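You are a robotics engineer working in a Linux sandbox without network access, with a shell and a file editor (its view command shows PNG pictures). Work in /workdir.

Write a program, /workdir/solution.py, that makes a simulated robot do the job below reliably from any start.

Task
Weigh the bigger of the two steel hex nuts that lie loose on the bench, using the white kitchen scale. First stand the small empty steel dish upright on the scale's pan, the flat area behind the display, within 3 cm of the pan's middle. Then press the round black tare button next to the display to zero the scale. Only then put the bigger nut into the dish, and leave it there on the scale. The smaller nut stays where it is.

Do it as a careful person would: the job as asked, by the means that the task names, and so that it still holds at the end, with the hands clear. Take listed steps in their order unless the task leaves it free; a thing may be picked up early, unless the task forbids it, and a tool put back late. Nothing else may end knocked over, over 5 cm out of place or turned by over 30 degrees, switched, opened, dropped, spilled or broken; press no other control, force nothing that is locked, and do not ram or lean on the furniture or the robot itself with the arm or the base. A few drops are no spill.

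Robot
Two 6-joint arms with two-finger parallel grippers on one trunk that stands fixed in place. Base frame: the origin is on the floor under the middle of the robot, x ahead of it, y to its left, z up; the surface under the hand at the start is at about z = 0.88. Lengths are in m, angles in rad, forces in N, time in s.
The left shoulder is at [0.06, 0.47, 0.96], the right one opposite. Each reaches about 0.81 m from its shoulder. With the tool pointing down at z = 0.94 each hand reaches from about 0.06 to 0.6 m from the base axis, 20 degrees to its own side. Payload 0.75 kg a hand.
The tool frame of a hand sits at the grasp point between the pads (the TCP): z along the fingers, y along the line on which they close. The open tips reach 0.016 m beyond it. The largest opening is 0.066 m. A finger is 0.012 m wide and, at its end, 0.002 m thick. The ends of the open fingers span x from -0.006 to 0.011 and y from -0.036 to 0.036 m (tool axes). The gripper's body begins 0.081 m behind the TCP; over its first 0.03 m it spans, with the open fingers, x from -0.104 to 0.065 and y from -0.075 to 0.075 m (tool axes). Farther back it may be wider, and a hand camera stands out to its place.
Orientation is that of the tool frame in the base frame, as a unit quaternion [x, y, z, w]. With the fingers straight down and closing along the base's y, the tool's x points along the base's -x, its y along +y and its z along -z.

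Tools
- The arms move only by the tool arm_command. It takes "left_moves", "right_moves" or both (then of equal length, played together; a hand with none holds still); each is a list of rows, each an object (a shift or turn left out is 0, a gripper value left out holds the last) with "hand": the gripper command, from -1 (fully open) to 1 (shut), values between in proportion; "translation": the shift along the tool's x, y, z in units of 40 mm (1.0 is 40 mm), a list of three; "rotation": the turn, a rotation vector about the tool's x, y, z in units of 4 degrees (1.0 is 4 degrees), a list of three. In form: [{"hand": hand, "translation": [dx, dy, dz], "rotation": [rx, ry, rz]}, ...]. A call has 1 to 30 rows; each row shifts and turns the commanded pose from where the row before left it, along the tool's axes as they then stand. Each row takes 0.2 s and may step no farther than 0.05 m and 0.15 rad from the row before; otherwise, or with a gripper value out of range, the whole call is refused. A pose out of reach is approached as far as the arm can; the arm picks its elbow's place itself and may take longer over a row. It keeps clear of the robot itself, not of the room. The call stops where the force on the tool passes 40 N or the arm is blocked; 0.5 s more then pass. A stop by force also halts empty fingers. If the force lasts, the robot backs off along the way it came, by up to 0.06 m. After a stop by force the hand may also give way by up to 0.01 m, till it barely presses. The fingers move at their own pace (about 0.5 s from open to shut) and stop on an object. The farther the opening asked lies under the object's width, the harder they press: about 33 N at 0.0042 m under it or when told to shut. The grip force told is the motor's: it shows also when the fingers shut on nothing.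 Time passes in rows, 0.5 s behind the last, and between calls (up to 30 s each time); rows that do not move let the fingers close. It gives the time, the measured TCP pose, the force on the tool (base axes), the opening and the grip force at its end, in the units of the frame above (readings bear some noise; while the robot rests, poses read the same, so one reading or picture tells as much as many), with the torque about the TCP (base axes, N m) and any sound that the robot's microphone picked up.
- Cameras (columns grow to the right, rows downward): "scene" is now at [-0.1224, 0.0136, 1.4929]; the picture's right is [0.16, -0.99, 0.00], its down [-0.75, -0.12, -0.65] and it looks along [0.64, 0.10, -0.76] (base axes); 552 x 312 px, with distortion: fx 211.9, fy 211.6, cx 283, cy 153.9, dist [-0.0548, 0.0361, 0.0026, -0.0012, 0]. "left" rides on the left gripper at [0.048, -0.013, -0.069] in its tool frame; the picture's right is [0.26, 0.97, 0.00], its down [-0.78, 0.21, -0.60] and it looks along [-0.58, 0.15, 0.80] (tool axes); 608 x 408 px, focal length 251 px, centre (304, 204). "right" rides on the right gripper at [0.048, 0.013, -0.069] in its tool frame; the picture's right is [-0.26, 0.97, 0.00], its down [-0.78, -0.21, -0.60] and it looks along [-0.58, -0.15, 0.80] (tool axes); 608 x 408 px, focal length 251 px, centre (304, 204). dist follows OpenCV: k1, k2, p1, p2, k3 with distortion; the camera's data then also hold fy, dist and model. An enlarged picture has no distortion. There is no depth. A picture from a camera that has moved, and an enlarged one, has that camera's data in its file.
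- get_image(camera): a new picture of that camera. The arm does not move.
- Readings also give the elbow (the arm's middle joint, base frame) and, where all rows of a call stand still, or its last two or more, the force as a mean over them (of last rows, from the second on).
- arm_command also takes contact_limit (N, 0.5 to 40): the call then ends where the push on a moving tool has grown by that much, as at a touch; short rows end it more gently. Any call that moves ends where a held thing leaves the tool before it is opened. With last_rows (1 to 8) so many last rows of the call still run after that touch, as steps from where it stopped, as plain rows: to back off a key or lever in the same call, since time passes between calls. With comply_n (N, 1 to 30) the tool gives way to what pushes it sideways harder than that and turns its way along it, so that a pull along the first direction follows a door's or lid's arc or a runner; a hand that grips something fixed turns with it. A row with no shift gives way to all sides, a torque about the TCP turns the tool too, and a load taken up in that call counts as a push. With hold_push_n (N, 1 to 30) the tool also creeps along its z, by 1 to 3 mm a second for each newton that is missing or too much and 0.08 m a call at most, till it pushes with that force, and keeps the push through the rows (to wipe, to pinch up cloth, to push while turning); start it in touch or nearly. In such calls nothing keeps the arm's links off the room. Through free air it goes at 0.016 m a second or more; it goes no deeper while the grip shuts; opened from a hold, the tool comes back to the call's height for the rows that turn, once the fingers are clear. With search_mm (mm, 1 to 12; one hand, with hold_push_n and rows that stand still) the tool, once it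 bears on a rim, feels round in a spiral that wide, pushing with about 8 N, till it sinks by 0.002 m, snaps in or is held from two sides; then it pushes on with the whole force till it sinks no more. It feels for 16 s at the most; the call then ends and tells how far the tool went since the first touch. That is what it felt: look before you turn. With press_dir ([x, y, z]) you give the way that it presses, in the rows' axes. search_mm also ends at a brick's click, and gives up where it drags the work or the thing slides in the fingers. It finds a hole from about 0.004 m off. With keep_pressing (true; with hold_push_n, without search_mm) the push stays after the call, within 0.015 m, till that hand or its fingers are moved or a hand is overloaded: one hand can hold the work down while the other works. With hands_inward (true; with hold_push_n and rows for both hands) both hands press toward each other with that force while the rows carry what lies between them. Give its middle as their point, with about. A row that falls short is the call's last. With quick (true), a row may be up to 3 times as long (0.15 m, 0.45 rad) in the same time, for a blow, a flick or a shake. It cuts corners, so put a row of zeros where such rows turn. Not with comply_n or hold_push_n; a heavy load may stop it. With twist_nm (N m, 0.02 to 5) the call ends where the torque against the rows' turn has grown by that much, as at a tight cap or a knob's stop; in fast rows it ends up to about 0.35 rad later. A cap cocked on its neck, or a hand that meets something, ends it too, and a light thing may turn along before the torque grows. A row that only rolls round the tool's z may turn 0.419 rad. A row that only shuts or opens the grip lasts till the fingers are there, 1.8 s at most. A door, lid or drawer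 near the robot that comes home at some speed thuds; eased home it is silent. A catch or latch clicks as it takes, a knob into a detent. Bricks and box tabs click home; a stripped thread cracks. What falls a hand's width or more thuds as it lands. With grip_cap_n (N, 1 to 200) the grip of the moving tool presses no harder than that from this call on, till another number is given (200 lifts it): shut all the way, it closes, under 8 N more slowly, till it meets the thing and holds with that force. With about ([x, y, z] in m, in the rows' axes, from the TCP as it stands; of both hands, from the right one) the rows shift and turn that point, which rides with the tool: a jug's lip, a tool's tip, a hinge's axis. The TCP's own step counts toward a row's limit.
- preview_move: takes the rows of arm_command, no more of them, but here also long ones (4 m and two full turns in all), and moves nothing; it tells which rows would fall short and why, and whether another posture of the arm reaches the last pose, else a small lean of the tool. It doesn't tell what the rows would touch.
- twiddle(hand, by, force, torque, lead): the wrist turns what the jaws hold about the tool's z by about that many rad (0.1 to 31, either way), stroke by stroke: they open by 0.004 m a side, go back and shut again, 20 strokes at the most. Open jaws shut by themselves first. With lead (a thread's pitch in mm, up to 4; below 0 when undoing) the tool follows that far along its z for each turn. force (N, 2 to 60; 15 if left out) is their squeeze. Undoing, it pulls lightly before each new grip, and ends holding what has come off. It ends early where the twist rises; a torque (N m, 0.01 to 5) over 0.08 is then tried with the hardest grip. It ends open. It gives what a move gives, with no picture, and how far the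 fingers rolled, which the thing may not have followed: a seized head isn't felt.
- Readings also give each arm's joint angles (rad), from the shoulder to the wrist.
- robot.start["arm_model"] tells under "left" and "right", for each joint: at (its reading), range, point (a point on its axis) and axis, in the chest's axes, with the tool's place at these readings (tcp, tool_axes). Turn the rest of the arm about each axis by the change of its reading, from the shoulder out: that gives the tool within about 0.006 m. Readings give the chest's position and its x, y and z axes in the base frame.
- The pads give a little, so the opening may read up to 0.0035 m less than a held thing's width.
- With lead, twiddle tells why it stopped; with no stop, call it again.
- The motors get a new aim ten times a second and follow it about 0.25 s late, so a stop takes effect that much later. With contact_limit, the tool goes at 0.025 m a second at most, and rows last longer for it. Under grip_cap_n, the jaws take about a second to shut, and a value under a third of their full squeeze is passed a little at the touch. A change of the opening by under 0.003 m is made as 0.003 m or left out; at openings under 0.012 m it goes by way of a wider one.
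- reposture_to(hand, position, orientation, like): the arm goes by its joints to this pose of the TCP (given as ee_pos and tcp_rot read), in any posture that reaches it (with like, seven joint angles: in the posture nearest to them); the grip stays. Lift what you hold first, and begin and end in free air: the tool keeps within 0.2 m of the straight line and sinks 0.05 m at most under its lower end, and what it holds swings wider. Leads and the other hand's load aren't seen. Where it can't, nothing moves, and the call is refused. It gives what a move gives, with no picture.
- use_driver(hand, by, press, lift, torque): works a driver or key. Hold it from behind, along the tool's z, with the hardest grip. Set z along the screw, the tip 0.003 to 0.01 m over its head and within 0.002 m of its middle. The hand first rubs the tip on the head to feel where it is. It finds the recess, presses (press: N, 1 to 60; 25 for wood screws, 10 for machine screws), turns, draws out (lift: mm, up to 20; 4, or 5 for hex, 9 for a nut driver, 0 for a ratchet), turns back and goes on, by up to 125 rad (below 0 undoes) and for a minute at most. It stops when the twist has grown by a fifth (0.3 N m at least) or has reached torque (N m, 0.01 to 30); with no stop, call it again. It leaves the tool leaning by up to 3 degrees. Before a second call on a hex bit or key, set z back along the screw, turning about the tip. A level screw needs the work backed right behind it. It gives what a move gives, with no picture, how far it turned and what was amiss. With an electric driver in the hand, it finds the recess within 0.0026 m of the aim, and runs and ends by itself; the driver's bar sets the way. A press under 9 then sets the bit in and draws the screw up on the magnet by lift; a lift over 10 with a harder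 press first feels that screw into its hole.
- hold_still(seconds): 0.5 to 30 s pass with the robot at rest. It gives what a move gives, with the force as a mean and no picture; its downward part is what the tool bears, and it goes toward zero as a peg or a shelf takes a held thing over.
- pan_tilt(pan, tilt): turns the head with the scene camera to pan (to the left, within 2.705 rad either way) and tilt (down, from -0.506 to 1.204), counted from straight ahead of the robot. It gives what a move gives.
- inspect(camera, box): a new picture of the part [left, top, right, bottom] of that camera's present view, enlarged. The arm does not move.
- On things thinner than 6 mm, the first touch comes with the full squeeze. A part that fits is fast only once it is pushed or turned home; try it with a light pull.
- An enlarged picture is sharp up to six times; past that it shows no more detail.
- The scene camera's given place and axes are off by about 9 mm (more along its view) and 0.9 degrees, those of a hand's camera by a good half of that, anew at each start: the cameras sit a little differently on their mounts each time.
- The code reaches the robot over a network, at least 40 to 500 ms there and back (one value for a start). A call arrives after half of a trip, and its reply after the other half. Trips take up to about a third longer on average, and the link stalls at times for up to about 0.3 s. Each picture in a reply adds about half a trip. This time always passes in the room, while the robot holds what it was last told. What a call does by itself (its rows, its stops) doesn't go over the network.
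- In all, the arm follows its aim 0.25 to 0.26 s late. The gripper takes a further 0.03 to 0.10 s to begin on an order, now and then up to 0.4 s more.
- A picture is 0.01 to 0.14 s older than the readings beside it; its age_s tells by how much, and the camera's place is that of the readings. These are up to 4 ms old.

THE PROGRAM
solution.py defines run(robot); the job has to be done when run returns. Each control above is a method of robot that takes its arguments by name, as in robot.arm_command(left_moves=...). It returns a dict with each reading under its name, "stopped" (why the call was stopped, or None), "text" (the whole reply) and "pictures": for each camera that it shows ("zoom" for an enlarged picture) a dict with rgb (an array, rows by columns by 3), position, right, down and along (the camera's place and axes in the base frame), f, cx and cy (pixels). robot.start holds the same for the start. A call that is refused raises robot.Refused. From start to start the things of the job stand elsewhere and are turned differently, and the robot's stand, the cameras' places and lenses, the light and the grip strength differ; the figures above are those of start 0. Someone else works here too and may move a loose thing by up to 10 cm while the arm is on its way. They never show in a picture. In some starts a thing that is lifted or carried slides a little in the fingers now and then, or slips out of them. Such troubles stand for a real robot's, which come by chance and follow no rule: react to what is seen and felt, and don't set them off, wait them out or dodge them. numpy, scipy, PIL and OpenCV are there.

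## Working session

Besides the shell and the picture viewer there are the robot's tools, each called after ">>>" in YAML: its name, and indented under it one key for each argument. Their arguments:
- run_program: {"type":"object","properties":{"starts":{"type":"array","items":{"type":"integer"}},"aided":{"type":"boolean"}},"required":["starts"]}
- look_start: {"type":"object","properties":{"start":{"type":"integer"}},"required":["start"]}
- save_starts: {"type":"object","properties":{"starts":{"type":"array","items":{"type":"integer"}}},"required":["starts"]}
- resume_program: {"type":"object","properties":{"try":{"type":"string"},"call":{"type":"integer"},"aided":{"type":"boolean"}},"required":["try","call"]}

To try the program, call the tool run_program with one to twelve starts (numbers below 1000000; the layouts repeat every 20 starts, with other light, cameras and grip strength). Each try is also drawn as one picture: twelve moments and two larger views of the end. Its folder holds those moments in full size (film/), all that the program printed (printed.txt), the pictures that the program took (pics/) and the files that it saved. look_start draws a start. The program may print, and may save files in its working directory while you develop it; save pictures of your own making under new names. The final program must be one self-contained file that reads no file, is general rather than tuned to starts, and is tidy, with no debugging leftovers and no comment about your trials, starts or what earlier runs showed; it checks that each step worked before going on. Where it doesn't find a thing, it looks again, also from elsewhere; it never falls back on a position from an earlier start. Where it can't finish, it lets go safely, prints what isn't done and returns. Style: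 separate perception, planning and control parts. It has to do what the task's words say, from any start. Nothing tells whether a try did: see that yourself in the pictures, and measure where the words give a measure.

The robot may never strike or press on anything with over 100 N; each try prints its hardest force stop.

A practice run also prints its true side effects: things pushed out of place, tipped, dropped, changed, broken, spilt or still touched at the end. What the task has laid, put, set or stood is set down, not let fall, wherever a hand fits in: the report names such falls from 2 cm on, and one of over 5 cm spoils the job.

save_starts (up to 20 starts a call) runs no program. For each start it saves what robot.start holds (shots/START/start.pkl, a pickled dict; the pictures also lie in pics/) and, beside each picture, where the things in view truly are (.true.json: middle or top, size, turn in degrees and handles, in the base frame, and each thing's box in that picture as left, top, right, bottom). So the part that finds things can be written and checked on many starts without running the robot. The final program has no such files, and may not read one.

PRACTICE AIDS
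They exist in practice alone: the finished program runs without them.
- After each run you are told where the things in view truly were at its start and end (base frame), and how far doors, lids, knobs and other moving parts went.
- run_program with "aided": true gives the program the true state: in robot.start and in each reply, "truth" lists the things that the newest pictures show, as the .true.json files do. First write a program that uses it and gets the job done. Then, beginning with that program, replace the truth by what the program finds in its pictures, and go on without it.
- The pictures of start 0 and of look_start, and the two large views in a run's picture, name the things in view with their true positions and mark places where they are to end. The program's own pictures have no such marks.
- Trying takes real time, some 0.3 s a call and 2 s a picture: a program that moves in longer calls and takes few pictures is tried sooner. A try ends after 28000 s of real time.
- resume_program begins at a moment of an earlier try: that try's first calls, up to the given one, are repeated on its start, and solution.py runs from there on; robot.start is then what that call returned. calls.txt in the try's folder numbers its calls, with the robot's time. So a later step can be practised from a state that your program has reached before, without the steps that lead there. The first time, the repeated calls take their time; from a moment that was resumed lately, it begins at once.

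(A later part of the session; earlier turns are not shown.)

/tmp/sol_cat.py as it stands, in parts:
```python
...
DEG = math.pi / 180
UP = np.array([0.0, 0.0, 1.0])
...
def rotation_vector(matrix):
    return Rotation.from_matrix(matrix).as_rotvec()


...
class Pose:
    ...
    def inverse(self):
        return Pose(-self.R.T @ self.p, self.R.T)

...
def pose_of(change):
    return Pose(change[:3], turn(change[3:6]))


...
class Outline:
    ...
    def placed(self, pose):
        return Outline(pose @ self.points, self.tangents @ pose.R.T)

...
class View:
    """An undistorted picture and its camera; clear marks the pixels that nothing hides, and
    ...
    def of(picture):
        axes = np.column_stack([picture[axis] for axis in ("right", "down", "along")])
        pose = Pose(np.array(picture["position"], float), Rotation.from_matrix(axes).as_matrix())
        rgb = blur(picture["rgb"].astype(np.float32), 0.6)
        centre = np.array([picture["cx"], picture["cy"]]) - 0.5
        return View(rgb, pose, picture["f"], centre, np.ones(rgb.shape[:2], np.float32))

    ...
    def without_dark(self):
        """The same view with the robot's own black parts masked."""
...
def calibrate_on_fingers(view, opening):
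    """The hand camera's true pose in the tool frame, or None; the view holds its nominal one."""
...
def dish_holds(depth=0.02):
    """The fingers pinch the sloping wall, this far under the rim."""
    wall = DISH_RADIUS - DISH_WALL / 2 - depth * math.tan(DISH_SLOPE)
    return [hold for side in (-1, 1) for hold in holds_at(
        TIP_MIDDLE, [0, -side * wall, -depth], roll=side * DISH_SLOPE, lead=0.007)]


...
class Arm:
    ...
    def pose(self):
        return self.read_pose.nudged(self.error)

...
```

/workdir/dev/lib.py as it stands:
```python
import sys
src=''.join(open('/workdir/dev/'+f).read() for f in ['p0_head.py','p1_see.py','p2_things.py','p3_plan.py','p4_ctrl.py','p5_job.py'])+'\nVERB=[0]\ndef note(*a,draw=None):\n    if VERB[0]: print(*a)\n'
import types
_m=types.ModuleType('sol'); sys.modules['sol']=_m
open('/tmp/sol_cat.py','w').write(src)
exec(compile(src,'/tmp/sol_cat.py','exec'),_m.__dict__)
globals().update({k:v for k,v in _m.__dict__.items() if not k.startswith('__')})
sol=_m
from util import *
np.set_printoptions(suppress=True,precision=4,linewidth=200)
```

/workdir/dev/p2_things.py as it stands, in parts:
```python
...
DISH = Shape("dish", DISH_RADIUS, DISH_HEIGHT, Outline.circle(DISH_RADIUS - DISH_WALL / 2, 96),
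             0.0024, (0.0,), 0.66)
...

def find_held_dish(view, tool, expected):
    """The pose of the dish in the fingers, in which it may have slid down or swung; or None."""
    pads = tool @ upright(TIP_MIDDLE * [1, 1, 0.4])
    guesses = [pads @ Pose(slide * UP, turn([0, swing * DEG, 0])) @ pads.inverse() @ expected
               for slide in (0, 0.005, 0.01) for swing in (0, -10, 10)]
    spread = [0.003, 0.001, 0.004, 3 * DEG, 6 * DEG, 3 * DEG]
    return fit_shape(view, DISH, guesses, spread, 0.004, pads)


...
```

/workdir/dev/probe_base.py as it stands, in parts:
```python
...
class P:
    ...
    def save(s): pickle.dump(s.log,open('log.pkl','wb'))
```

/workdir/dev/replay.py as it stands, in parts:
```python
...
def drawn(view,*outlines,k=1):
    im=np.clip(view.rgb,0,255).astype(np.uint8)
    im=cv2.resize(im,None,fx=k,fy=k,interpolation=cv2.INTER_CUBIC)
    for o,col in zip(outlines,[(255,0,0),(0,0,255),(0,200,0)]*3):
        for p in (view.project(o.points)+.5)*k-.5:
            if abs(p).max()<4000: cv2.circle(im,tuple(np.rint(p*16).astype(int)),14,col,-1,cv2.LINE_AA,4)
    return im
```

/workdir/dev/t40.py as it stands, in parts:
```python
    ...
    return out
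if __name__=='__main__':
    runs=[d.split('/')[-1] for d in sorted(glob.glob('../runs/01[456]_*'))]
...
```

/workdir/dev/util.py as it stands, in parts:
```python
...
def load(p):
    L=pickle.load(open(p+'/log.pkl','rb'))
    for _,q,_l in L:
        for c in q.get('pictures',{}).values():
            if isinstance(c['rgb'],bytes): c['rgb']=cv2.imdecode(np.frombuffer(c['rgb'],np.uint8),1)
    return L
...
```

>>> run_program:
  starts: [200,201,202,203,204,205,206,207,208,209]

```text
start 200: the program ran to its end; ended at 128 s after 86 calls; force stops 0; side effects: none; picture: runs/028_start200/film.png
truly, at the start (base frame, m): grit dish middle [0.406, -0.219, 0.898], turned 94.0 degrees; kitchen scale pan top [0.408, 0.01, 0.898], turned -90.0 degrees; kitchen scale tare button middle [0.304, -0.045, 0.899], slid to -0.0 (shut 0.0, open 0.002); m-sixteen hex nut middle [0.437, 0.3, 0.886], turned -4.0 degrees; kitchen scale middle [0.39, 0.01, 0.889], turned -90.0 degrees; m-ten hex nut middle [0.41, 0.26, 0.884], turned -90.0 degrees; right wire nail middle [0.56, 0.105, 0.926], slid to 0.0 (shut 0.0, open 0.016); left wire nail middle [0.56, 0.175, 0.926], slid to 0.0 (shut 0.0, open 0.016); nailed rail middle [0.56, 0.14, 0.897], turned -90.0 degrees; plywood feeder base middle [0.57, -0.26, 0.886], turned -87.0 degrees; right wood screw middle [0.56, 0.27, 0.925], slid to -0.0 (shut 0.0, open 0.018); mesh vent frame middle [0.595, -0.06, 0.889], turned -92.0 degrees; beech peg middle [0.64, 0.14, 0.926], slid to 0.0 (shut 0.0, open 0.014); beech makers plaque middle [0.56, -0.42, 0.887], turned -93.0 degrees; pegged joint middle [0.64, 0.14, 0.9], turned -90.0 degrees; screwed cleat middle [0.56, 0.31, 0.897], turned -90.0 degrees
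truly, at the end (base frame, m): grit dish middle [0.411, 0.01, 0.916], turned 94.0 degrees; kitchen scale pan top [0.408, 0.01, 0.898], turned -90.0 degrees; kitchen scale tare button middle [0.304, -0.045, 0.899], slid to -0.0 (shut 0.0, open 0.002); m-sixteen hex nut middle [0.415, 0.004, 0.908], turned 0.0 degrees; m-ten hex nut middle [0.41, 0.26, 0.884], turned -90.0 degrees; screwed cleat middle [0.56, 0.31, 0.897], turned -90.0 degrees; beech makers plaque middle [0.56, -0.42, 0.887], turned -93.0 degrees; plywood feeder base middle [0.57, -0.26, 0.886], turned -87.0 degrees; old batten middle [0.635, 0.31, 0.897], turned -90.0 degrees; rough spare door middle [0.585, 0.51, 0.886], turned -88.0 degrees; nailed rail middle [0.56, 0.14, 0.897], turned -90.0 degrees; rough ramp board middle [0.38, -0.67, 0.889], turned 0.0 degrees; kitchen scale middle [0.39, 0.01, 0.889], turned -90.0 degrees; glue gun switch middle [0.704, -0.31, 0.921], turned to -0.0 degrees (shut 0.0, open 60.0)
truly, parts that move: kitchen scale tare button slides from 0 (shut) to 2 (open) mm: -0 at the start, -0 to 2 on the way, -0 at the end; right wire nail slides from 0 (shut) to 16 (open) mm: 0 at the start, 0 to 0 on the way, 0 at the end; left wire nail slides from 0 (shut) to 16 (open) mm: 0 at the start, 0 to 0 on the way, 0 at the end; right wood screw slides from 0 (shut) to 18 (open) mm: -0 at the start, -0 to -0 on the way, -0 at the end; beech peg slides from 0 (shut) to 14 (open) mm: 0 at the start, 0 to 0 on the way, 0 at the end; left wood screw slides from 0 (shut) to 18 (open) mm: -0 at the start, -0 to -0 on the way, -0 at the end; glue gun switch turns from 0 (shut) to 60 (open) degrees: -0 at the start, -0 to -0 on the way, -0 at the end; glue gun trigger slides from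 0 (shut) to 14 (open) mm: -0 at the start, -0 to -0 on the way, -0 at the end
Looking again: the dish is no longer where it was.
Done: the bigger nut lies in the dish on the tared scale.

start 201: the program ran to its end; ended at 121 s after 95 calls; force stops 0; side effects: none; picture: runs/028_start201/film.png
truly, at the start (base frame, m): grit dish middle [0.342, -0.248, 0.898], turned -60.0 degrees; kitchen scale pan top [0.358, 0.06, 0.898], turned -90.0 degrees; kitchen scale tare button middle [0.254, 0.005, 0.899], slid to -0.0 (shut 0.0, open 0.002); m-sixteen hex nut middle [0.348, 0.209, 0.886], turned 33.0 degrees; kitchen scale middle [0.34, 0.06, 0.889], turned -90.0 degrees; right wire nail middle [0.51, 0.155, 0.926], slid to 0.0 (shut 0.0, open 0.016); left wire nail middle [0.51, 0.225, 0.926], slid to 0.0 (shut 0.0, open 0.016); nailed rail middle [0.51, 0.19, 0.897], turned -90.0 degrees; m-ten hex nut middle [0.36, 0.31, 0.884], turned -90.0 degrees; mesh vent frame middle [0.545, -0.01, 0.889], turned -92.0 degrees; plywood feeder base middle [0.52, -0.21, 0.886], turned -87.0 degrees; beech peg middle [0.59, 0.19, 0.926], slid to 0.0 (shut 0.0, open 0.014); pegged joint middle [0.59, 0.19, 0.9], turned -90.0 degrees; beech makers plaque middle [0.51, -0.37, 0.887], turned -93.0 degrees; screwed cleat middle [0.51, 0.36, 0.897], turned -90.0 degrees; staple gun lever middle [0.698, 0.007, 0.996], turned to -0.0 degrees (shut 0.0, open 20.0)
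truly, at the end (base frame, m): grit dish middle [0.352, 0.083, 0.916], turned 13.0 degrees; kitchen scale pan top [0.356, 0.08, 0.898], turned -89.0 degrees; kitchen scale tare button middle [0.253, 0.024, 0.899], slid to -0.0 (shut 0.0, open 0.002); m-sixteen hex nut middle [0.353, 0.081, 0.908], turned 60.0 degrees; m-ten hex nut middle [0.36, 0.31, 0.884], turned -90.0 degrees; screwed cleat middle [0.51, 0.36, 0.897], turned -90.0 degrees; beech makers plaque middle [0.51, -0.37, 0.887], turned -93.0 degrees; right wire nail middle [0.51, 0.155, 0.926], slid to 0.0 (shut 0.0, open 0.016); nailed rail middle [0.51, 0.19, 0.897], turned -90.0 degrees; plywood feeder base middle [0.52, -0.21, 0.886], turned -87.0 degrees; old batten middle [0.585, 0.36, 0.897], turned -90.0 degrees; kitchen scale middle [0.338, 0.08, 0.889], turned -89.0 degrees; rough ramp board middle [0.33, -0.62, 0.889], turned 0.0 degrees; pegged joint middle [0.59, 0.19, 0.9], turned -90.0 degrees; oak sample middle [0.56, -0.54, 0.892], turned 0.0 degrees; rough spare door middle [0.535, 0.56, 0.886], turned -88.0 degrees
truly, parts that move: kitchen scale tare button slides from 0 (shut) to 2 (open) mm: -0 at the start, -0 to 2 on the way, -0 at the end; right wire nail slides from 0 (shut) to 16 (open) mm: 0 at the start, 0 to 0 on the way, 0 at the end; left wire nail slides from 0 (shut) to 16 (open) mm: 0 at the start, 0 to 0 on the way, 0 at the end; beech peg slides from 0 (shut) to 14 (open) mm: 0 at the start, 0 to 0 on the way, 0 at the end; staple gun lever turns from 0 (shut) to 20 (open) degrees: -0 at the start, -0 to -0 on the way, -0 at the end; right wood screw slides from 0 (shut) to 18 (open) mm: -0 at the start, -0 to -0 on the way, -0 at the end; left wood screw slides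 from 0 (shut) to 18 (open) mm: -0 at the start, -0 to -0 on the way, -0 at the end; glue gun switch turns from 0 (shut) to 60 (open) degrees: -0 at the start, -0 to -0 on the way, -0 at the end
Looking again: the scale is no longer where it was.
While withdrawing: the right arm was stopped (stopped in row 29 (right hand): the held thing left the tool; the commanded pose is now the measured one).
Done: the bigger nut lies in the dish on the tared scale.

start 202: the program ran to its end; ended at 157 s after 115 calls; force stops 0; side effects: none; picture: runs/028_start202/film.png
truly, at the start (base frame, m): grit dish middle [0.311, -0.253, 0.898], turned -113.0 degrees; kitchen scale pan top [0.358, 0.06, 0.898], turned -90.0 degrees; kitchen scale tare button middle [0.254, 0.005, 0.899], slid to -0.0 (shut 0.0, open 0.002); m-sixteen hex nut middle [0.251, 0.201, 0.886], turned -7.0 degrees; kitchen scale middle [0.34, 0.06, 0.889], turned -90.0 degrees; plywood feeder base middle [0.52, -0.21, 0.886], turned -87.0 degrees; right wire nail middle [0.51, 0.155, 0.926], slid to 0.0 (shut 0.0, open 0.016); m-ten hex nut middle [0.36, 0.31, 0.884], turned -90.0 degrees; left wire nail middle [0.51, 0.225, 0.926], slid to 0.0 (shut 0.0, open 0.016); nailed rail middle [0.51, 0.19, 0.897], turned -90.0 degrees; beech makers plaque middle [0.51, -0.37, 0.887], turned -93.0 degrees; mesh vent frame middle [0.545, -0.01, 0.889], turned -92.0 degrees; right wood screw middle [0.51, 0.32, 0.925], slid to -0.0 (shut 0.0, open 0.018); beech peg middle [0.59, 0.19, 0.926], slid to 0.0 (shut 0.0, open 0.014); pegged joint middle [0.59, 0.19, 0.9], turned -90.0 degrees; glue gun switch middle [0.654, -0.26, 0.921], turned to -0.0 degrees (shut 0.0, open 60.0)
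truly, at the end (base frame, m): grit dish middle [0.357, 0.062, 0.916], turned -93.0 degrees; kitchen scale pan top [0.358, 0.06, 0.898], turned -90.0 degrees; kitchen scale tare button middle [0.254, 0.005, 0.899], slid to -0.0 (shut 0.0, open 0.002); m-sixteen hex nut middle [0.359, 0.058, 0.908], turned 0.0 degrees; m-ten hex nut middle [0.36, 0.31, 0.884], turned -90.0 degrees; screwed cleat middle [0.51, 0.36, 0.897], turned -90.0 degrees; beech makers plaque middle [0.51, -0.37, 0.887], turned -93.0 degrees; nailed rail middle [0.51, 0.19, 0.897], turned -90.0 degrees; plywood feeder base middle [0.52, -0.21, 0.886], turned -87.0 degrees; old batten middle [0.585, 0.36, 0.897], turned -90.0 degrees; kitchen scale middle [0.34, 0.06, 0.889], turned -90.0 degrees; rough ramp board middle [0.33, -0.62, 0.889], turned 0.0 degrees; pegged joint middle [0.59, 0.19, 0.9], turned -90.0 degrees; rough spare door middle [0.535, 0.56, 0.886], turned -88.0 degrees; oak sample middle [0.56, -0.54, 0.892], turned 0.0 degrees; glue gun switch middle [0.654, -0.26, 0.921], turned to -0.0 degrees (shut 0.0, open 60.0)
truly, parts that move: kitchen scale tare button slides from 0 (shut) to 2 (open) mm: -0 at the start, -0 to 2 on the way, -0 at the end; right wire nail slides from 0 (shut) to 16 (open) mm: 0 at the start, 0 to 0 on the way, 0 at the end; left wire nail slides from 0 (shut) to 16 (open) mm: 0 at the start, 0 to 0 on the way, 0 at the end; right wood screw slides from 0 (shut) to 18 (open) mm: -0 at the start, -0 to -0 on the way, -0 at the end; beech peg slides from 0 (shut) to 14 (open) mm: 0 at the start, 0 to 0 on the way, 0 at the end; glue gun switch turns from 0 (shut) to 60 (open) degrees: -0 at the start, -0 to -0 on the way, -0 at the end; left wood screw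 slides from 0 (shut) to 18 (open) mm: -0 at the start, -0 to -0 on the way, -0 at the end; old screw slides from 0 (shut) to 18 (open) mm: 18 at the start, 18 to 18 on the way, 18 at the end
Done: the bigger nut lies in the dish on the tared scale.

start 203: the program ran to its end; ended at 90 s after 71 calls; force stops 0; side effects: none; picture: runs/028_start203/film.png
truly, at the start (base frame, m): grit dish middle [0.365, -0.18, 0.898], turned 73.0 degrees; kitchen scale pan top [0.358, 0.06, 0.898], turned -90.0 degrees; kitchen scale tare button middle [0.254, 0.005, 0.899], slid to -0.0 (shut 0.0, open 0.002); m-sixteen hex nut middle [0.377, 0.182, 0.886], turned -129.0 degrees; kitchen scale middle [0.34, 0.06, 0.889], turned -90.0 degrees; right wire nail middle [0.51, 0.155, 0.926], slid to 0.0 (shut 0.0, open 0.016); m-ten hex nut middle [0.36, 0.31, 0.884], turned -90.0 degrees; left wire nail middle [0.51, 0.225, 0.926], slid to 0.0 (shut 0.0, open 0.016); nailed rail middle [0.51, 0.19, 0.897], turned -90.0 degrees; plywood feeder base middle [0.52, -0.21, 0.886], turned -87.0 degrees; mesh vent frame middle [0.545, -0.01, 0.889], turned -92.0 degrees; beech peg middle [0.59, 0.19, 0.926], slid to 0.0 (shut 0.0, open 0.014); pegged joint middle [0.59, 0.19, 0.9], turned -90.0 degrees; screwed cleat middle [0.51, 0.36, 0.897], turned -90.0 degrees; beech makers plaque middle [0.51, -0.37, 0.887], turned -93.0 degrees; staple gun lever middle [0.698, 0.007, 0.996], turned to -0.0 degrees (shut 0.0, open 20.0)
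truly, at the end (base frame, m): grit dish middle [0.356, 0.062, 0.916], turned 60.0 degrees; kitchen scale pan top [0.358, 0.06, 0.898], turned -90.0 degrees; kitchen scale tare button middle [0.254, 0.005, 0.899], slid to -0.0 (shut 0.0, open 0.002); m-sixteen hex nut middle [0.358, 0.057, 0.908], turned -120.0 degrees; m-ten hex nut middle [0.36, 0.31, 0.884], turned -90.0 degrees; screwed cleat middle [0.51, 0.36, 0.897], turned -90.0 degrees; beech makers plaque middle [0.51, -0.37, 0.887], turned -93.0 degrees; nailed rail middle [0.51, 0.19, 0.897], turned -90.0 degrees; plywood feeder base middle [0.52, -0.21, 0.886], turned -87.0 degrees; old batten middle [0.585, 0.36, 0.897], turned -90.0 degrees; rough ramp board middle [0.33, -0.62, 0.889], turned 0.0 degrees; kitchen scale middle [0.34, 0.06, 0.889], turned -90.0 degrees; pegged joint middle [0.59, 0.19, 0.9], turned -90.0 degrees; oak sample middle [0.56, -0.54, 0.892], turned 0.0 degrees; rough spare door middle [0.535, 0.56, 0.886], turned -88.0 degrees; glue gun switch middle [0.654, -0.26, 0.921], turned to -0.0 degrees (shut 0.0, open 60.0)
truly, parts that move: kitchen scale tare button slides from 0 (shut) to 2 (open) mm: -0 at the start, -0 to 2 on the way, -0 at the end; right wire nail slides from 0 (shut) to 16 (open) mm: 0 at the start, 0 to 0 on the way, 0 at the end; left wire nail slides from 0 (shut) to 16 (open) mm: 0 at the start, 0 to 0 on the way, 0 at the end; beech peg slides from 0 (shut) to 14 (open) mm: 0 at the start, 0 to 0 on the way, 0 at the end; staple gun lever turns from 0 (shut) to 20 (open) degrees: -0 at the start, -0 to -0 on the way, -0 at the end; right wood screw slides from 0 (shut) to 18 (open) mm: -0 at the start, -0 to -0 on the way, -0 at the end; left wood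 screw slides from 0 (shut) to 18 (open) mm: -0 at the start, -0 to -0 on the way, -0 at the end; glue gun switch turns from 0 (shut) to 60 (open) degrees: -0 at the start, -0 to -0 on the way, -0 at the end
Done: the bigger nut lies in the dish on the tared scale.

start 204: the program ran to its end; ended at 118 s after 74 calls; force stops 0; side effects: none; picture: runs/028_start204/film.png
truly, at the start (base frame, m): grit dish middle [0.422, -0.095, 0.898], turned 168.0 degrees; kitchen scale pan top [0.408, 0.11, 0.898], turned -90.0 degrees; kitchen scale tare button middle [0.304, 0.055, 0.899], slid to -0.0 (shut 0.0, open 0.002); m-sixteen hex nut middle [0.367, 0.34, 0.886], turned -62.0 degrees; kitchen scale middle [0.39, 0.11, 0.889], turned -90.0 degrees; m-ten hex nut middle [0.41, 0.36, 0.884], turned -90.0 degrees; right wire nail middle [0.56, 0.205, 0.926], slid to 0.0 (shut 0.0, open 0.016); left wire nail middle [0.56, 0.275, 0.926], slid to 0.0 (shut 0.0, open 0.016); nailed rail middle [0.56, 0.24, 0.897], turned -90.0 degrees; right wood screw middle [0.56, 0.37, 0.925], slid to -0.0 (shut 0.0, open 0.018); plywood feeder base middle [0.57, -0.16, 0.886], turned -87.0 degrees; beech peg middle [0.64, 0.24, 0.926], slid to 0.0 (shut 0.0, open 0.014); mesh vent frame middle [0.595, 0.04, 0.889], turned -92.0 degrees; screwed cleat middle [0.56, 0.41, 0.897], turned -90.0 degrees; pegged joint middle [0.64, 0.24, 0.9], turned -90.0 degrees; beech makers plaque middle [0.56, -0.32, 0.887], turned -93.0 degrees
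truly, at the end (base frame, m): grit dish middle [0.405, 0.106, 0.916], turned 149.0 degrees; kitchen scale pan top [0.408, 0.11, 0.898], turned -90.0 degrees; kitchen scale tare button middle [0.304, 0.055, 0.899], slid to -0.0 (shut 0.0, open 0.002); m-sixteen hex nut middle [0.405, 0.103, 0.908], turned -90.0 degrees; m-ten hex nut middle [0.41, 0.36, 0.884], turned -90.0 degrees; left wire nail middle [0.56, 0.275, 0.926], slid to 0.0 (shut 0.0, open 0.016); beech makers plaque middle [0.56, -0.32, 0.887], turned -93.0 degrees; rough ramp board middle [0.38, -0.57, 0.889], turned 0.0 degrees; screwed cleat middle [0.56, 0.41, 0.897], turned -90.0 degrees; kitchen scale middle [0.39, 0.11, 0.889], turned -90.0 degrees; nailed rail middle [0.56, 0.24, 0.897], turned -90.0 degrees; plywood feeder base middle [0.57, -0.16, 0.886], turned -87.0 degrees; old batten middle [0.635, 0.41, 0.897], turned -90.0 degrees; oak sample middle [0.61, -0.49, 0.892], turned 0.0 degrees; pegged joint middle [0.64, 0.24, 0.9], turned -90.0 degrees; ash sample middle [0.61, -0.57, 0.892], turned 0.0 degrees
truly, parts that move: kitchen scale tare button slides from 0 (shut) to 2 (open) mm: -0 at the start, -0 to 2 on the way, -0 at the end; right wire nail slides from 0 (shut) to 16 (open) mm: 0 at the start, 0 to 0 on the way, 0 at the end; left wire nail slides from 0 (shut) to 16 (open) mm: 0 at the start, 0 to 0 on the way, 0 at the end; right wood screw slides from 0 (shut) to 18 (open) mm: -0 at the start, -0 to -0 on the way, -0 at the end; beech peg slides from 0 (shut) to 14 (open) mm: 0 at the start, 0 to 0 on the way, 0 at the end; left wood screw slides from 0 (shut) to 18 (open) mm: -0 at the start, -0 to -0 on the way, -0 at the end; glue gun switch turns from 0 (shut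) to 60 (open) degrees: -0 at the start, -0 to -0 on the way, -0 at the end; staple gun lever turns from 0 (shut) to 20 (open) degrees: -0 at the start, -0 to -0 on the way, -0 at the end
Done: the bigger nut lies in the dish on the tared scale.

start 205: the program ran to its end; ended at 121 s after 90 calls; force stops 0; side effects: none; picture: runs/028_start205/film.png
truly, at the start (base frame, m): grit dish middle [0.469, -0.171, 0.898], turned -82.0 degrees; kitchen scale pan top [0.458, 0.01, 0.898], turned -90.0 degrees; kitchen scale tare button middle [0.354, -0.045, 0.899], slid to -0.0 (shut 0.0, open 0.002); m-sixteen hex nut middle [0.347, 0.179, 0.886], turned 176.0 degrees; kitchen scale middle [0.44, 0.01, 0.889], turned -90.0 degrees; m-ten hex nut middle [0.46, 0.26, 0.884], turned -90.0 degrees; left wire nail middle [0.61, 0.175, 0.926], slid to 0.0 (shut 0.0, open 0.016); nailed rail middle [0.61, 0.14, 0.897], turned -90.0 degrees; right wood screw middle [0.61, 0.27, 0.925], slid to -0.0 (shut 0.0, open 0.018); plywood feeder base middle [0.62, -0.26, 0.886], turned -87.0 degrees; mesh vent frame middle [0.645, -0.06, 0.889], turned -92.0 degrees
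truly, at the end (base frame, m): grit dish middle [0.455, 0.012, 0.916], turned -97.0 degrees; kitchen scale pan top [0.458, 0.01, 0.898], turned -90.0 degrees; kitchen scale tare button middle [0.354, -0.045, 0.899], slid to -0.0 (shut 0.0, open 0.002); m-sixteen hex nut middle [0.464, 0.007, 0.908], turned 148.0 degrees; m-ten hex nut middle [0.46, 0.26, 0.884], turned -90.0 degrees; screwed cleat middle [0.61, 0.31, 0.897], turned -90.0 degrees; left wire nail middle [0.61, 0.175, 0.926], slid to 0.0 (shut 0.0, open 0.016); beech makers plaque middle [0.61, -0.42, 0.887], turned -93.0 degrees; plywood feeder base middle [0.62, -0.26, 0.886], turned -87.0 degrees; nailed rail middle [0.61, 0.14, 0.897], turned -90.0 degrees; right wire nail middle [0.61, 0.105, 0.926], slid to 0.0 (shut 0.0, open 0.016); kitchen scale middle [0.44, 0.01, 0.889], turned -90.0 degrees; rough ramp board middle [0.43, -0.67, 0.889], turned 0.0 degrees; old batten middle [0.685, 0.31, 0.897], turned -90.0 degrees; rough spare door middle [0.635, 0.51, 0.886], turned -88.0 degrees
truly, parts that move: kitchen scale tare button slides from 0 (shut) to 2 (open) mm: -0 at the start, -0 to 2 on the way, -0 at the end; left wire nail slides from 0 (shut) to 16 (open) mm: 0 at the start, 0 to 0 on the way, 0 at the end; right wood screw slides from 0 (shut) to 18 (open) mm: -0 at the start, -0 to -0 on the way, -0 at the end; left wood screw slides from 0 (shut) to 18 (open) mm: -0 at the start, -0 to -0 on the way, -0 at the end; glue gun switch turns from 0 (shut) to 60 (open) degrees: -0 at the start, -0 to -0 on the way, -0 at the end; glue gun trigger slides from 0 (shut) to 14 (open) mm: -0 at the start, -0 to -0 on the way, -0 at the end; staple gun lever turns from 0 (shut) to 20 (open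) degrees: -0 at the start, -0 to -0 on the way, -0 at the end; right wire nail slides from 0 (shut) to 16 (open) mm: 0 at the start, 0 to 0 on the way, 0 at the end
Looking again: the dish is no longer where it was.
Done: the bigger nut lies in the dish on the tared scale.

start 206: the program ran to its end; ended at 93 s after 72 calls; force stops 0; side effects: none; picture: runs/028_start206/film.png
truly, at the start (base frame, m): grit dish middle [0.299, -0.137, 0.898], turned 58.0 degrees; kitchen scale pan top [0.408, 0.06, 0.898], turned -90.0 degrees; kitchen scale tare button middle [0.304, 0.005, 0.899], slid to -0.0 (shut 0.0, open 0.002); m-sixteen hex nut middle [0.271, 0.251, 0.886], turned -160.0 degrees; kitchen scale middle [0.39, 0.06, 0.889], turned -90.0 degrees; m-ten hex nut middle [0.41, 0.31, 0.884], turned -90.0 degrees; right wire nail middle [0.56, 0.155, 0.926], slid to 0.0 (shut 0.0, open 0.016); left wire nail middle [0.56, 0.225, 0.926], slid to 0.0 (shut 0.0, open 0.016); nailed rail middle [0.56, 0.19, 0.897], turned -90.0 degrees; plywood feeder base middle [0.57, -0.21, 0.886], turned -87.0 degrees; mesh vent frame middle [0.595, -0.01, 0.889], turned -92.0 degrees; right wood screw middle [0.56, 0.32, 0.925], slid to -0.0 (shut 0.0, open 0.018); beech peg middle [0.64, 0.19, 0.926], slid to 0.0 (shut 0.0, open 0.014); pegged joint middle [0.64, 0.19, 0.9], turned -90.0 degrees; screwed cleat middle [0.56, 0.36, 0.897], turned -90.0 degrees
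truly, at the end (base frame, m): grit dish middle [0.406, 0.063, 0.916], turned 31.0 degrees; kitchen scale pan top [0.408, 0.06, 0.898], turned -90.0 degrees; kitchen scale tare button middle [0.304, 0.005, 0.899], slid to -0.0 (shut 0.0, open 0.002); m-sixteen hex nut middle [0.408, 0.061, 0.908], turned -166.0 degrees; m-ten hex nut middle [0.41, 0.31, 0.884], turned -90.0 degrees; screwed cleat middle [0.56, 0.36, 0.897], turned -90.0 degrees; beech makers plaque middle [0.56, -0.37, 0.887], turned -93.0 degrees; right wire nail middle [0.56, 0.155, 0.926], slid to 0.0 (shut 0.0, open 0.016); nailed rail middle [0.56, 0.19, 0.897], turned -90.0 degrees; plywood feeder base middle [0.57, -0.21, 0.886], turned -87.0 degrees; rough ramp board middle [0.38, -0.62, 0.889], turned 0.0 degrees; kitchen scale middle [0.39, 0.06, 0.889], turned -90.0 degrees; old batten middle [0.635, 0.36, 0.897], turned -90.0 degrees; beech peg middle [0.64, 0.19, 0.926], slid to 0.0 (shut 0.0, open 0.014); pegged joint middle [0.64, 0.19, 0.9], turned -90.0 degrees; oak sample middle [0.61, -0.54, 0.892], turned 0.0 degrees
truly, parts that move: kitchen scale tare button slides from 0 (shut) to 2 (open) mm: -0 at the start, -0 to 2 on the way, -0 at the end; right wire nail slides from 0 (shut) to 16 (open) mm: 0 at the start, 0 to 0 on the way, 0 at the end; left wire nail slides from 0 (shut) to 16 (open) mm: 0 at the start, 0 to 0 on the way, 0 at the end; right wood screw slides from 0 (shut) to 18 (open) mm: -0 at the start, -0 to -0 on the way, -0 at the end; beech peg slides from 0 (shut) to 14 (open) mm: 0 at the start, 0 to 0 on the way, 0 at the end; left wood screw slides from 0 (shut) to 18 (open) mm: -0 at the start, -0 to -0 on the way, -0 at the end; top right bench drawer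 slides from 0 (shut) to 421 (open) mm: 0 at the start, 0 to 0 on the way, 0 at the end; glue gun switch turns from 0 (shut) to 60 (open) degrees: -0 at the start, -0 to -0 on the way, -0 at the end
Done: the bigger nut lies in the dish on the tared scale.

start 207: the program ran to its end; ended at 106 s after 88 calls; force stops 0; side effects: none; picture: runs/028_start207/film.png
truly, at the start (base frame, m): grit dish middle [0.327, -0.235, 0.898], turned -136.0 degrees; kitchen scale pan top [0.408, 0.06, 0.898], turned -90.0 degrees; kitchen scale tare button middle [0.304, 0.005, 0.899], slid to -0.0 (shut 0.0, open 0.002); m-sixteen hex nut middle [0.352, 0.213, 0.886], turned 176.0 degrees; kitchen scale middle [0.39, 0.06, 0.889], turned -90.0 degrees; right wire nail middle [0.56, 0.155, 0.926], slid to 0.0 (shut 0.0, open 0.016); m-ten hex nut middle [0.41, 0.31, 0.884], turned -90.0 degrees; plywood feeder base middle [0.57, -0.21, 0.886], turned -87.0 degrees; left wire nail middle [0.56, 0.225, 0.926], slid to 0.0 (shut 0.0, open 0.016); nailed rail middle [0.56, 0.19, 0.897], turned -90.0 degrees; beech makers plaque middle [0.56, -0.37, 0.887], turned -93.0 degrees; mesh vent frame middle [0.595, -0.01, 0.889], turned -92.0 degrees; right wood screw middle [0.56, 0.32, 0.925], slid to -0.0 (shut 0.0, open 0.018); beech peg middle [0.64, 0.19, 0.926], slid to 0.0 (shut 0.0, open 0.014); pegged joint middle [0.64, 0.19, 0.9], turned -90.0 degrees; screwed cleat middle [0.56, 0.36, 0.897], turned -90.0 degrees
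truly, at the end (base frame, m): grit dish middle [0.405, 0.06, 0.916], turned -136.0 degrees; kitchen scale pan top [0.408, 0.06, 0.898], turned -90.0 degrees; kitchen scale tare button middle [0.304, 0.005, 0.899], slid to -0.0 (shut 0.0, open 0.002); m-sixteen hex nut middle [0.417, 0.058, 0.908], turned -164.0 degrees; m-ten hex nut middle [0.41, 0.31, 0.884], turned -90.0 degrees; screwed cleat middle [0.56, 0.36, 0.897], turned -90.0 degrees; beech makers plaque middle [0.56, -0.37, 0.887], turned -93.0 degrees; right wire nail middle [0.56, 0.155, 0.926], slid to 0.0 (shut 0.0, open 0.016); nailed rail middle [0.56, 0.19, 0.897], turned -90.0 degrees; kitchen scale middle [0.39, 0.06, 0.889], turned -90.0 degrees; plywood feeder base middle [0.57, -0.21, 0.886], turned -87.0 degrees; rough ramp board middle [0.38, -0.62, 0.889], turned 0.0 degrees; old batten middle [0.635, 0.36, 0.897], turned -90.0 degrees; beech peg middle [0.64, 0.19, 0.926], slid to 0.0 (shut 0.0, open 0.014); pegged joint middle [0.64, 0.19, 0.9], turned -90.0 degrees; rough spare door middle [0.585, 0.56, 0.886], turned -88.0 degrees
truly, parts that move: kitchen scale tare button slides from 0 (shut) to 2 (open) mm: -0 at the start, -0 to 2 on the way, -0 at the end; right wire nail slides from 0 (shut) to 16 (open) mm: 0 at the start, 0 to 0 on the way, 0 at the end; left wire nail slides from 0 (shut) to 16 (open) mm: 0 at the start, 0 to 0 on the way, 0 at the end; right wood screw slides from 0 (shut) to 18 (open) mm: -0 at the start, -0 to -0 on the way, -0 at the end; beech peg slides from 0 (shut) to 14 (open) mm: 0 at the start, 0 to 0 on the way, 0 at the end; left wood screw slides from 0 (shut) to 18 (open) mm: -0 at the start, -0 to -0 on the way, -0 at the end; top right bench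 drawer slides from 0 (shut) to 421 (open) mm: 0 at the start, 0 to 0 on the way, 0 at the end; glue gun switch turns from 0 (shut) to 60 (open) degrees: -0 at the start, -0 to -0 on the way, -0 at the end
Looking again: the dish is no longer where it was.
Done: the bigger nut lies in the dish on the tared scale.

start 208: the program ran to its end; ended at 114 s after 87 calls; force stops 0; side effects: none; picture: runs/028_start208/film.png
truly, at the start (base frame, m): grit dish middle [0.393, -0.181, 0.898], turned -104.0 degrees; kitchen scale pan top [0.358, 0.01, 0.898], turned -90.0 degrees; kitchen scale tare button middle [0.254, -0.045, 0.899], slid to -0.0 (shut 0.0, open 0.002); m-sixteen hex nut middle [0.234, 0.192, 0.886], turned -135.0 degrees; kitchen scale middle [0.34, 0.01, 0.889], turned -90.0 degrees; right wire nail middle [0.51, 0.105, 0.926], slid to 0.0 (shut 0.0, open 0.016); m-ten hex nut middle [0.36, 0.26, 0.884], turned -90.0 degrees; left wire nail middle [0.51, 0.175, 0.926], slid to 0.0 (shut 0.0, open 0.016); nailed rail middle [0.51, 0.14, 0.897], turned -90.0 degrees; plywood feeder base middle [0.52, -0.26, 0.886], turned -87.0 degrees; mesh vent frame middle [0.545, -0.06, 0.889], turned -92.0 degrees; beech peg middle [0.59, 0.14, 0.926], slid to 0.0 (shut 0.0, open 0.014); pegged joint middle [0.59, 0.14, 0.9], turned -90.0 degrees; screwed cleat middle [0.51, 0.31, 0.897], turned -90.0 degrees; beech makers plaque middle [0.51, -0.42, 0.887], turned -93.0 degrees; glue gun switch middle [0.654, -0.31, 0.921], turned to -0.0 degrees (shut 0.0, open 60.0)
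truly, at the end (base frame, m): grit dish middle [0.368, 0.012, 0.916], turned -103.0 degrees; kitchen scale pan top [0.358, 0.01, 0.898], turned -90.0 degrees; kitchen scale tare button middle [0.254, -0.045, 0.899], slid to -0.0 (shut 0.0, open 0.002); m-sixteen hex nut middle [0.371, 0.002, 0.908], turned -118.0 degrees; m-ten hex nut middle [0.36, 0.26, 0.884], turned -90.0 degrees; screwed cleat middle [0.51, 0.31, 0.897], turned -90.0 degrees; beech makers plaque middle [0.51, -0.42, 0.887], turned -93.0 degrees; plywood feeder base middle [0.52, -0.26, 0.886], turned -87.0 degrees; old batten middle [0.585, 0.31, 0.897], turned -90.0 degrees; rough spare door middle [0.535, 0.51, 0.886], turned -88.0 degrees; nailed rail middle [0.51, 0.14, 0.897], turned -90.0 degrees; glue gun switch middle [0.654, -0.31, 0.921], turned to -0.0 degrees (shut 0.0, open 60.0); pegged joint middle [0.59, 0.14, 0.9], turned -90.0 degrees; glue gun middle [0.702, -0.295, 0.897], turned 90.0 degrees; oak sample middle [0.56, -0.59, 0.892], turned 0.0 degrees; rough ramp board middle [0.33, -0.67, 0.889], turned 0.0 degrees
truly, parts that move: kitchen scale tare button slides from 0 (shut) to 2 (open) mm: -0 at the start, -0 to 2 on the way, -0 at the end; right wire nail slides from 0 (shut) to 16 (open) mm: 0 at the start, 0 to 0 on the way, 0 at the end; left wire nail slides from 0 (shut) to 16 (open) mm: 0 at the start, 0 to 0 on the way, 0 at the end; beech peg slides from 0 (shut) to 14 (open) mm: 0 at the start, 0 to 0 on the way, 0 at the end; glue gun switch turns from 0 (shut) to 60 (open) degrees: -0 at the start, -0 to -0 on the way, -0 at the end; left wood screw slides from 0 (shut) to 18 (open) mm: -0 at the start, -0 to -0 on the way, -0 at the end; right wood screw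 slides from 0 (shut) to 18 (open) mm: -0 at the start, -0 to -0 on the way, -0 at the end; old screw slides from 0 (shut) to 18 (open) mm: 18 at the start, 18 to 18 on the way, 18 at the end
Looking again: the scale is no longer where it was.
Done: the bigger nut lies in the dish on the tared scale.

start 209: the program ran to its end; ended at 101 s after 73 calls; force stops 0; side effects: none; picture: runs/028_start209/film.png
truly, at the start (base frame, m): grit dish middle [0.376, -0.147, 0.898], turned 150.0 degrees; kitchen scale pan top [0.408, 0.06, 0.898], turned -90.0 degrees; kitchen scale tare button middle [0.304, 0.005, 0.899], slid to -0.0 (shut 0.0, open 0.002); m-sixteen hex nut middle [0.341, 0.205, 0.886], turned 119.0 degrees; kitchen scale middle [0.39, 0.06, 0.889], turned -90.0 degrees; m-ten hex nut middle [0.41, 0.31, 0.884], turned -90.0 degrees; right wire nail middle [0.56, 0.155, 0.926], slid to 0.0 (shut 0.0, open 0.016); nailed rail middle [0.56, 0.19, 0.897], turned -90.0 degrees; plywood feeder base middle [0.57, -0.21, 0.886], turned -87.0 degrees; right wood screw middle [0.56, 0.32, 0.925], slid to -0.0 (shut 0.0, open 0.018); mesh vent frame middle [0.595, -0.01, 0.889], turned -92.0 degrees; beech peg middle [0.64, 0.19, 0.926], slid to 0.0 (shut 0.0, open 0.014); screwed cleat middle [0.56, 0.36, 0.897], turned -90.0 degrees; pegged joint middle [0.64, 0.19, 0.9], turned -90.0 degrees; beech makers plaque middle [0.56, -0.37, 0.887], turned -93.0 degrees
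truly, at the end (base frame, m): grit dish middle [0.407, 0.062, 0.916], turned 134.0 degrees; kitchen scale pan top [0.408, 0.06, 0.898], turned -90.0 degrees; m-sixteen hex nut middle [0.407, 0.061, 0.908], turned 134.0 degrees; screwed cleat middle [0.56, 0.36, 0.897], turned -90.0 degrees; beech makers plaque middle [0.56, -0.37, 0.887], turned -93.0 degrees; right wire nail middle [0.56, 0.155, 0.926], slid to 0.0 (shut 0.0, open 0.016); nailed rail middle [0.56, 0.19, 0.897], turned -90.0 degrees; plywood feeder base middle [0.57, -0.21, 0.886], turned -87.0 degrees; kitchen scale middle [0.39, 0.06, 0.889], turned -90.0 degrees; rough ramp board middle [0.38, -0.62, 0.889], turned 0.0 degrees; old batten middle [0.635, 0.36, 0.897], turned -90.0 degrees; beech peg middle [0.64, 0.19, 0.926], slid to 0.0 (shut 0.0, open 0.014); rough spare door middle [0.585, 0.56, 0.886], turned -88.0 degrees; pegged joint middle [0.64, 0.19, 0.9], turned -90.0 degrees; oak sample middle [0.61, -0.54, 0.892], turned 0.0 degrees; glue gun switch middle [0.704, -0.26, 0.921], turned to -0.0 degrees (shut 0.0, open 60.0)
truly, parts that move: kitchen scale tare button slides from 0 (shut) to 2 (open) mm: -0 at the start, -0 to 2 on the way, -0 at the end; right wire nail slides from 0 (shut) to 16 (open) mm: 0 at the start, 0 to 0 on the way, 0 at the end; right wood screw slides from 0 (shut) to 18 (open) mm: -0 at the start, -0 to -0 on the way, -0 at the end; beech peg slides from 0 (shut) to 14 (open) mm: 0 at the start, 0 to 0 on the way, 0 at the end; left wood screw slides from 0 (shut) to 18 (open) mm: -0 at the start, -0 to -0 on the way, -0 at the end; glue gun switch turns from 0 (shut) to 60 (open) degrees: -0 at the start, -0 to -0 on the way, -0 at the end; top right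 bench drawer slides from 0 (shut) to 421 (open) mm: 0 at the start, 0 to 0 on the way, 0 at the end; glue gun trigger slides from 0 (shut) to 14 (open) mm: -0 at the start, -0 to -0 on the way, -0 at the end
Done: the bigger nut lies in the dish on the tared scale.
```

```bash
cd /workdir/dev && sed -n 13,34p ../runs/028_start201/calls.txt | tr '\n' ';'; echo; ls ../runs/028_start201/pics | grep png | tr '\n' ' ' | cut -c1-500; echo;  ls ../runs/028_start208/pics | grep png | tr '\n' ' '| cut -c1-800; cat > sheet.py <<'E'
import sys,glob
from PIL import Image, ImageDraw
w,h=400,268
fs=[]
for a in sys.argv[1:]:
    if '_start' in a: run=a
    else: fs+=glob.glob(f'../runs/{run}/pics/{int(a):03d}_*.png')
S=Image.new('RGB',(w*3,h*((len(fs)+2)//3)))
for k,f in enumerate(fs):
    im=Image.open(f).convert('RGB').resize((w,h)); ImageDraw.Draw(im).text((2,2),f.split('/')[-3][9:]+' '+f.split('/')[-1],fill=(0,0,255)); S.paste(im,(k%3*w,k//3*h))
S.save('a.png')
E
```

```text
13 12.3 s arm_command;14 12.3 s get_image;15 13.9 s arm_command;16 14.0 s get_image;17 15.9 s arm_command;18 17.5 s arm_command;19 18.9 s arm_command;20 18.9 s get_image;21 24.2 s arm_command;22 24.2 s get_image;23 24.5 s inspect;24 31.3 s arm_command;25 33.9 s arm_command;26 35.9 s arm_command;27 35.9 s inspect;28 36.0 s inspect;29 36.2 s inspect;30 36.3 s inspect;31 37.1 s inspect;32 37.8 s inspect;33 42.7 s arm_command;34 42.8 s get_image;
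000_left.png 000_right.png 000_scene.png 005_scene.png 006_zoom.png 007_zoom.png 008_zoom.png 009_zoom.png 010_left.png 011_right.png 012_zoom.png 013_zoom.png 016_right.png 018_right.png 023_right.png 026_right.png 027_zoom.png 032_zoom.png 033_zoom.png 034_zoom.png 035_zoom.png 036_zoom.png 038_zoom.png 041_right.png 043_right.png 050_right.png 053_right.png 054_zoom.png 061_zoom.png 062_zoom.png 063_zoom.png 064_zoom.png 065_zoom.png 067_zoom.png 070_right.png 072_right.png 074_right.png 083_

000_left.png 000_right.png 000_scene.png 005_scene.png 006_zoom.png 007_zoom.png 008_zoom.png 009_zoom.png 010_left.png 011_right.png 012_zoom.png 013_zoom.png 016_right.png 018_right.png 025_right.png 028_right.png 029_zoom.png 037_zoom.png 038_zoom.png 039_zoom.png 040_zoom.png 041_zoom.png 042_zoom.png 045_right.png 047_right.png 049_right.png 053_zoom.png 054_zoom.png 055_zoom.png 056_zoom.png 057_zoom.png 059_zoom.png 062_right.png 064_right.png 066_right.png 073_zoom.png 074_zoom.png 075_zoom.png 076_zoom.png 077_zoom.png 078_zoom.png 081_left.png 083_left.png 088_left.png 091_left.png 099_zoom.png 100_zoom.png 101_zoom.png 102_zoom.png 103_zoom.png 104_zoom.png 
```

```bash
cd /workdir/dev && python sheet.py 028_start201 18 23 26 27 35 36 028_start208 45 47 49
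```

```text
(no output)
```

View /workdir/dev/a.png

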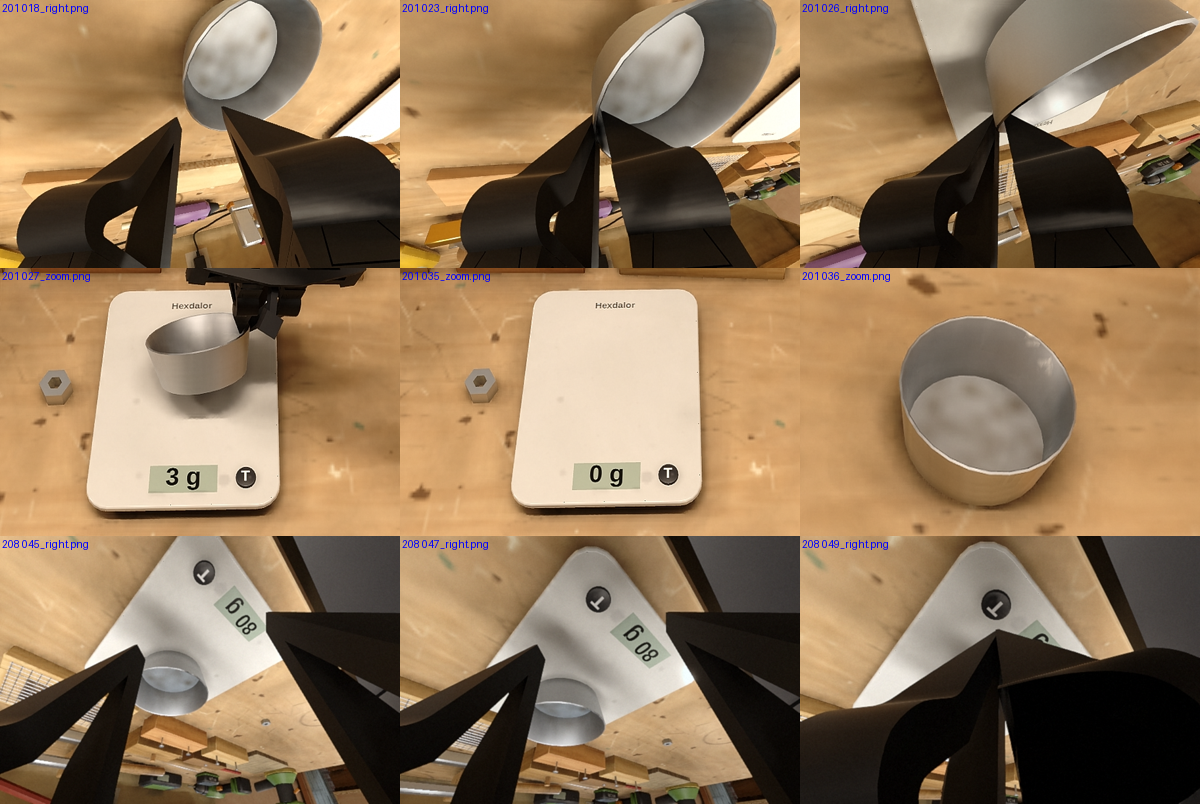

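```bash
cd /workdir/dev && cat > t42.py <<'E'
from lib import *
from replay import drawn
import json,glob,sys
from PIL import Image
def pic(run,n):
    f=glob.glob(f'../runs/{run}/pics/{n}.png')[0]
    j=json.load(open(f[:-3]+'json')); j['rgb']=np.array(Image.open(f).convert('RGB')); return j
def nominal(side):
    s=1 if side=='right' else -1
    ax=np.column_stack([[-.26*s,.97,0],[-.78,-.21*s,-.60],[-.58,-.15*s,.80]])
    return Pose(np.array([.048,.013*s,-.069]),Rotation.from_matrix(ax).as_matrix())
def in_tool(run,name,side,mount=None):
    v=View.of(pic(run,name)); tool=v.pose@nominal(side).inverse()
    if mount is None: return calibrate_on_fingers(replace(v,pose=nominal(side)),0.066)
    return replace(v.without_dark(),pose=mount),tool
if __name__=='__main__':
    run='028_start201'; mount=in_tool(run,'000_right','right'); ims=[]
    for name in ('023_right','026_right'):
        v,tool=in_tool(run,name,'right',mount)
        print(name,'tool',tool.p,'z',tool.R[:,2])
        ident=pose_of(np.zeros(6))
        best=min(dish_holds(),key=lambda h:np.linalg.norm((h[0].R.T@UP)-(tool.R.T@UP)))[0]
        exp=best.inverse()
        d=find_held_dish(v,ident,exp)
        print(' expected',exp.p,' found',d and (exp.inverse()@d).p, d and rotation_vector((exp.inverse()@d).R)/DEG)
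        ims.append(drawn(v,DISH.edges.placed(exp),*([DISH.edges.placed(d)] if d else [])))
    Image.fromarray(np.hstack(ims)).save('a.png')
E
python t42.py
```

```text
023_right tool [ 0.3668 -0.2897  0.9481] z [ 0.1072  0.3322 -0.9371]
 expected [0.0048 0.0458 0.0045]  found [-0.0015 -0.0012 -0.0004] [-1.381  -2.1679  0.2544]
026_right tool [0.3728 0.0172 0.9502] z [ 0.1491  0.3002 -0.9421]
 expected [0.0053 0.0458 0.0046]  found None None
```

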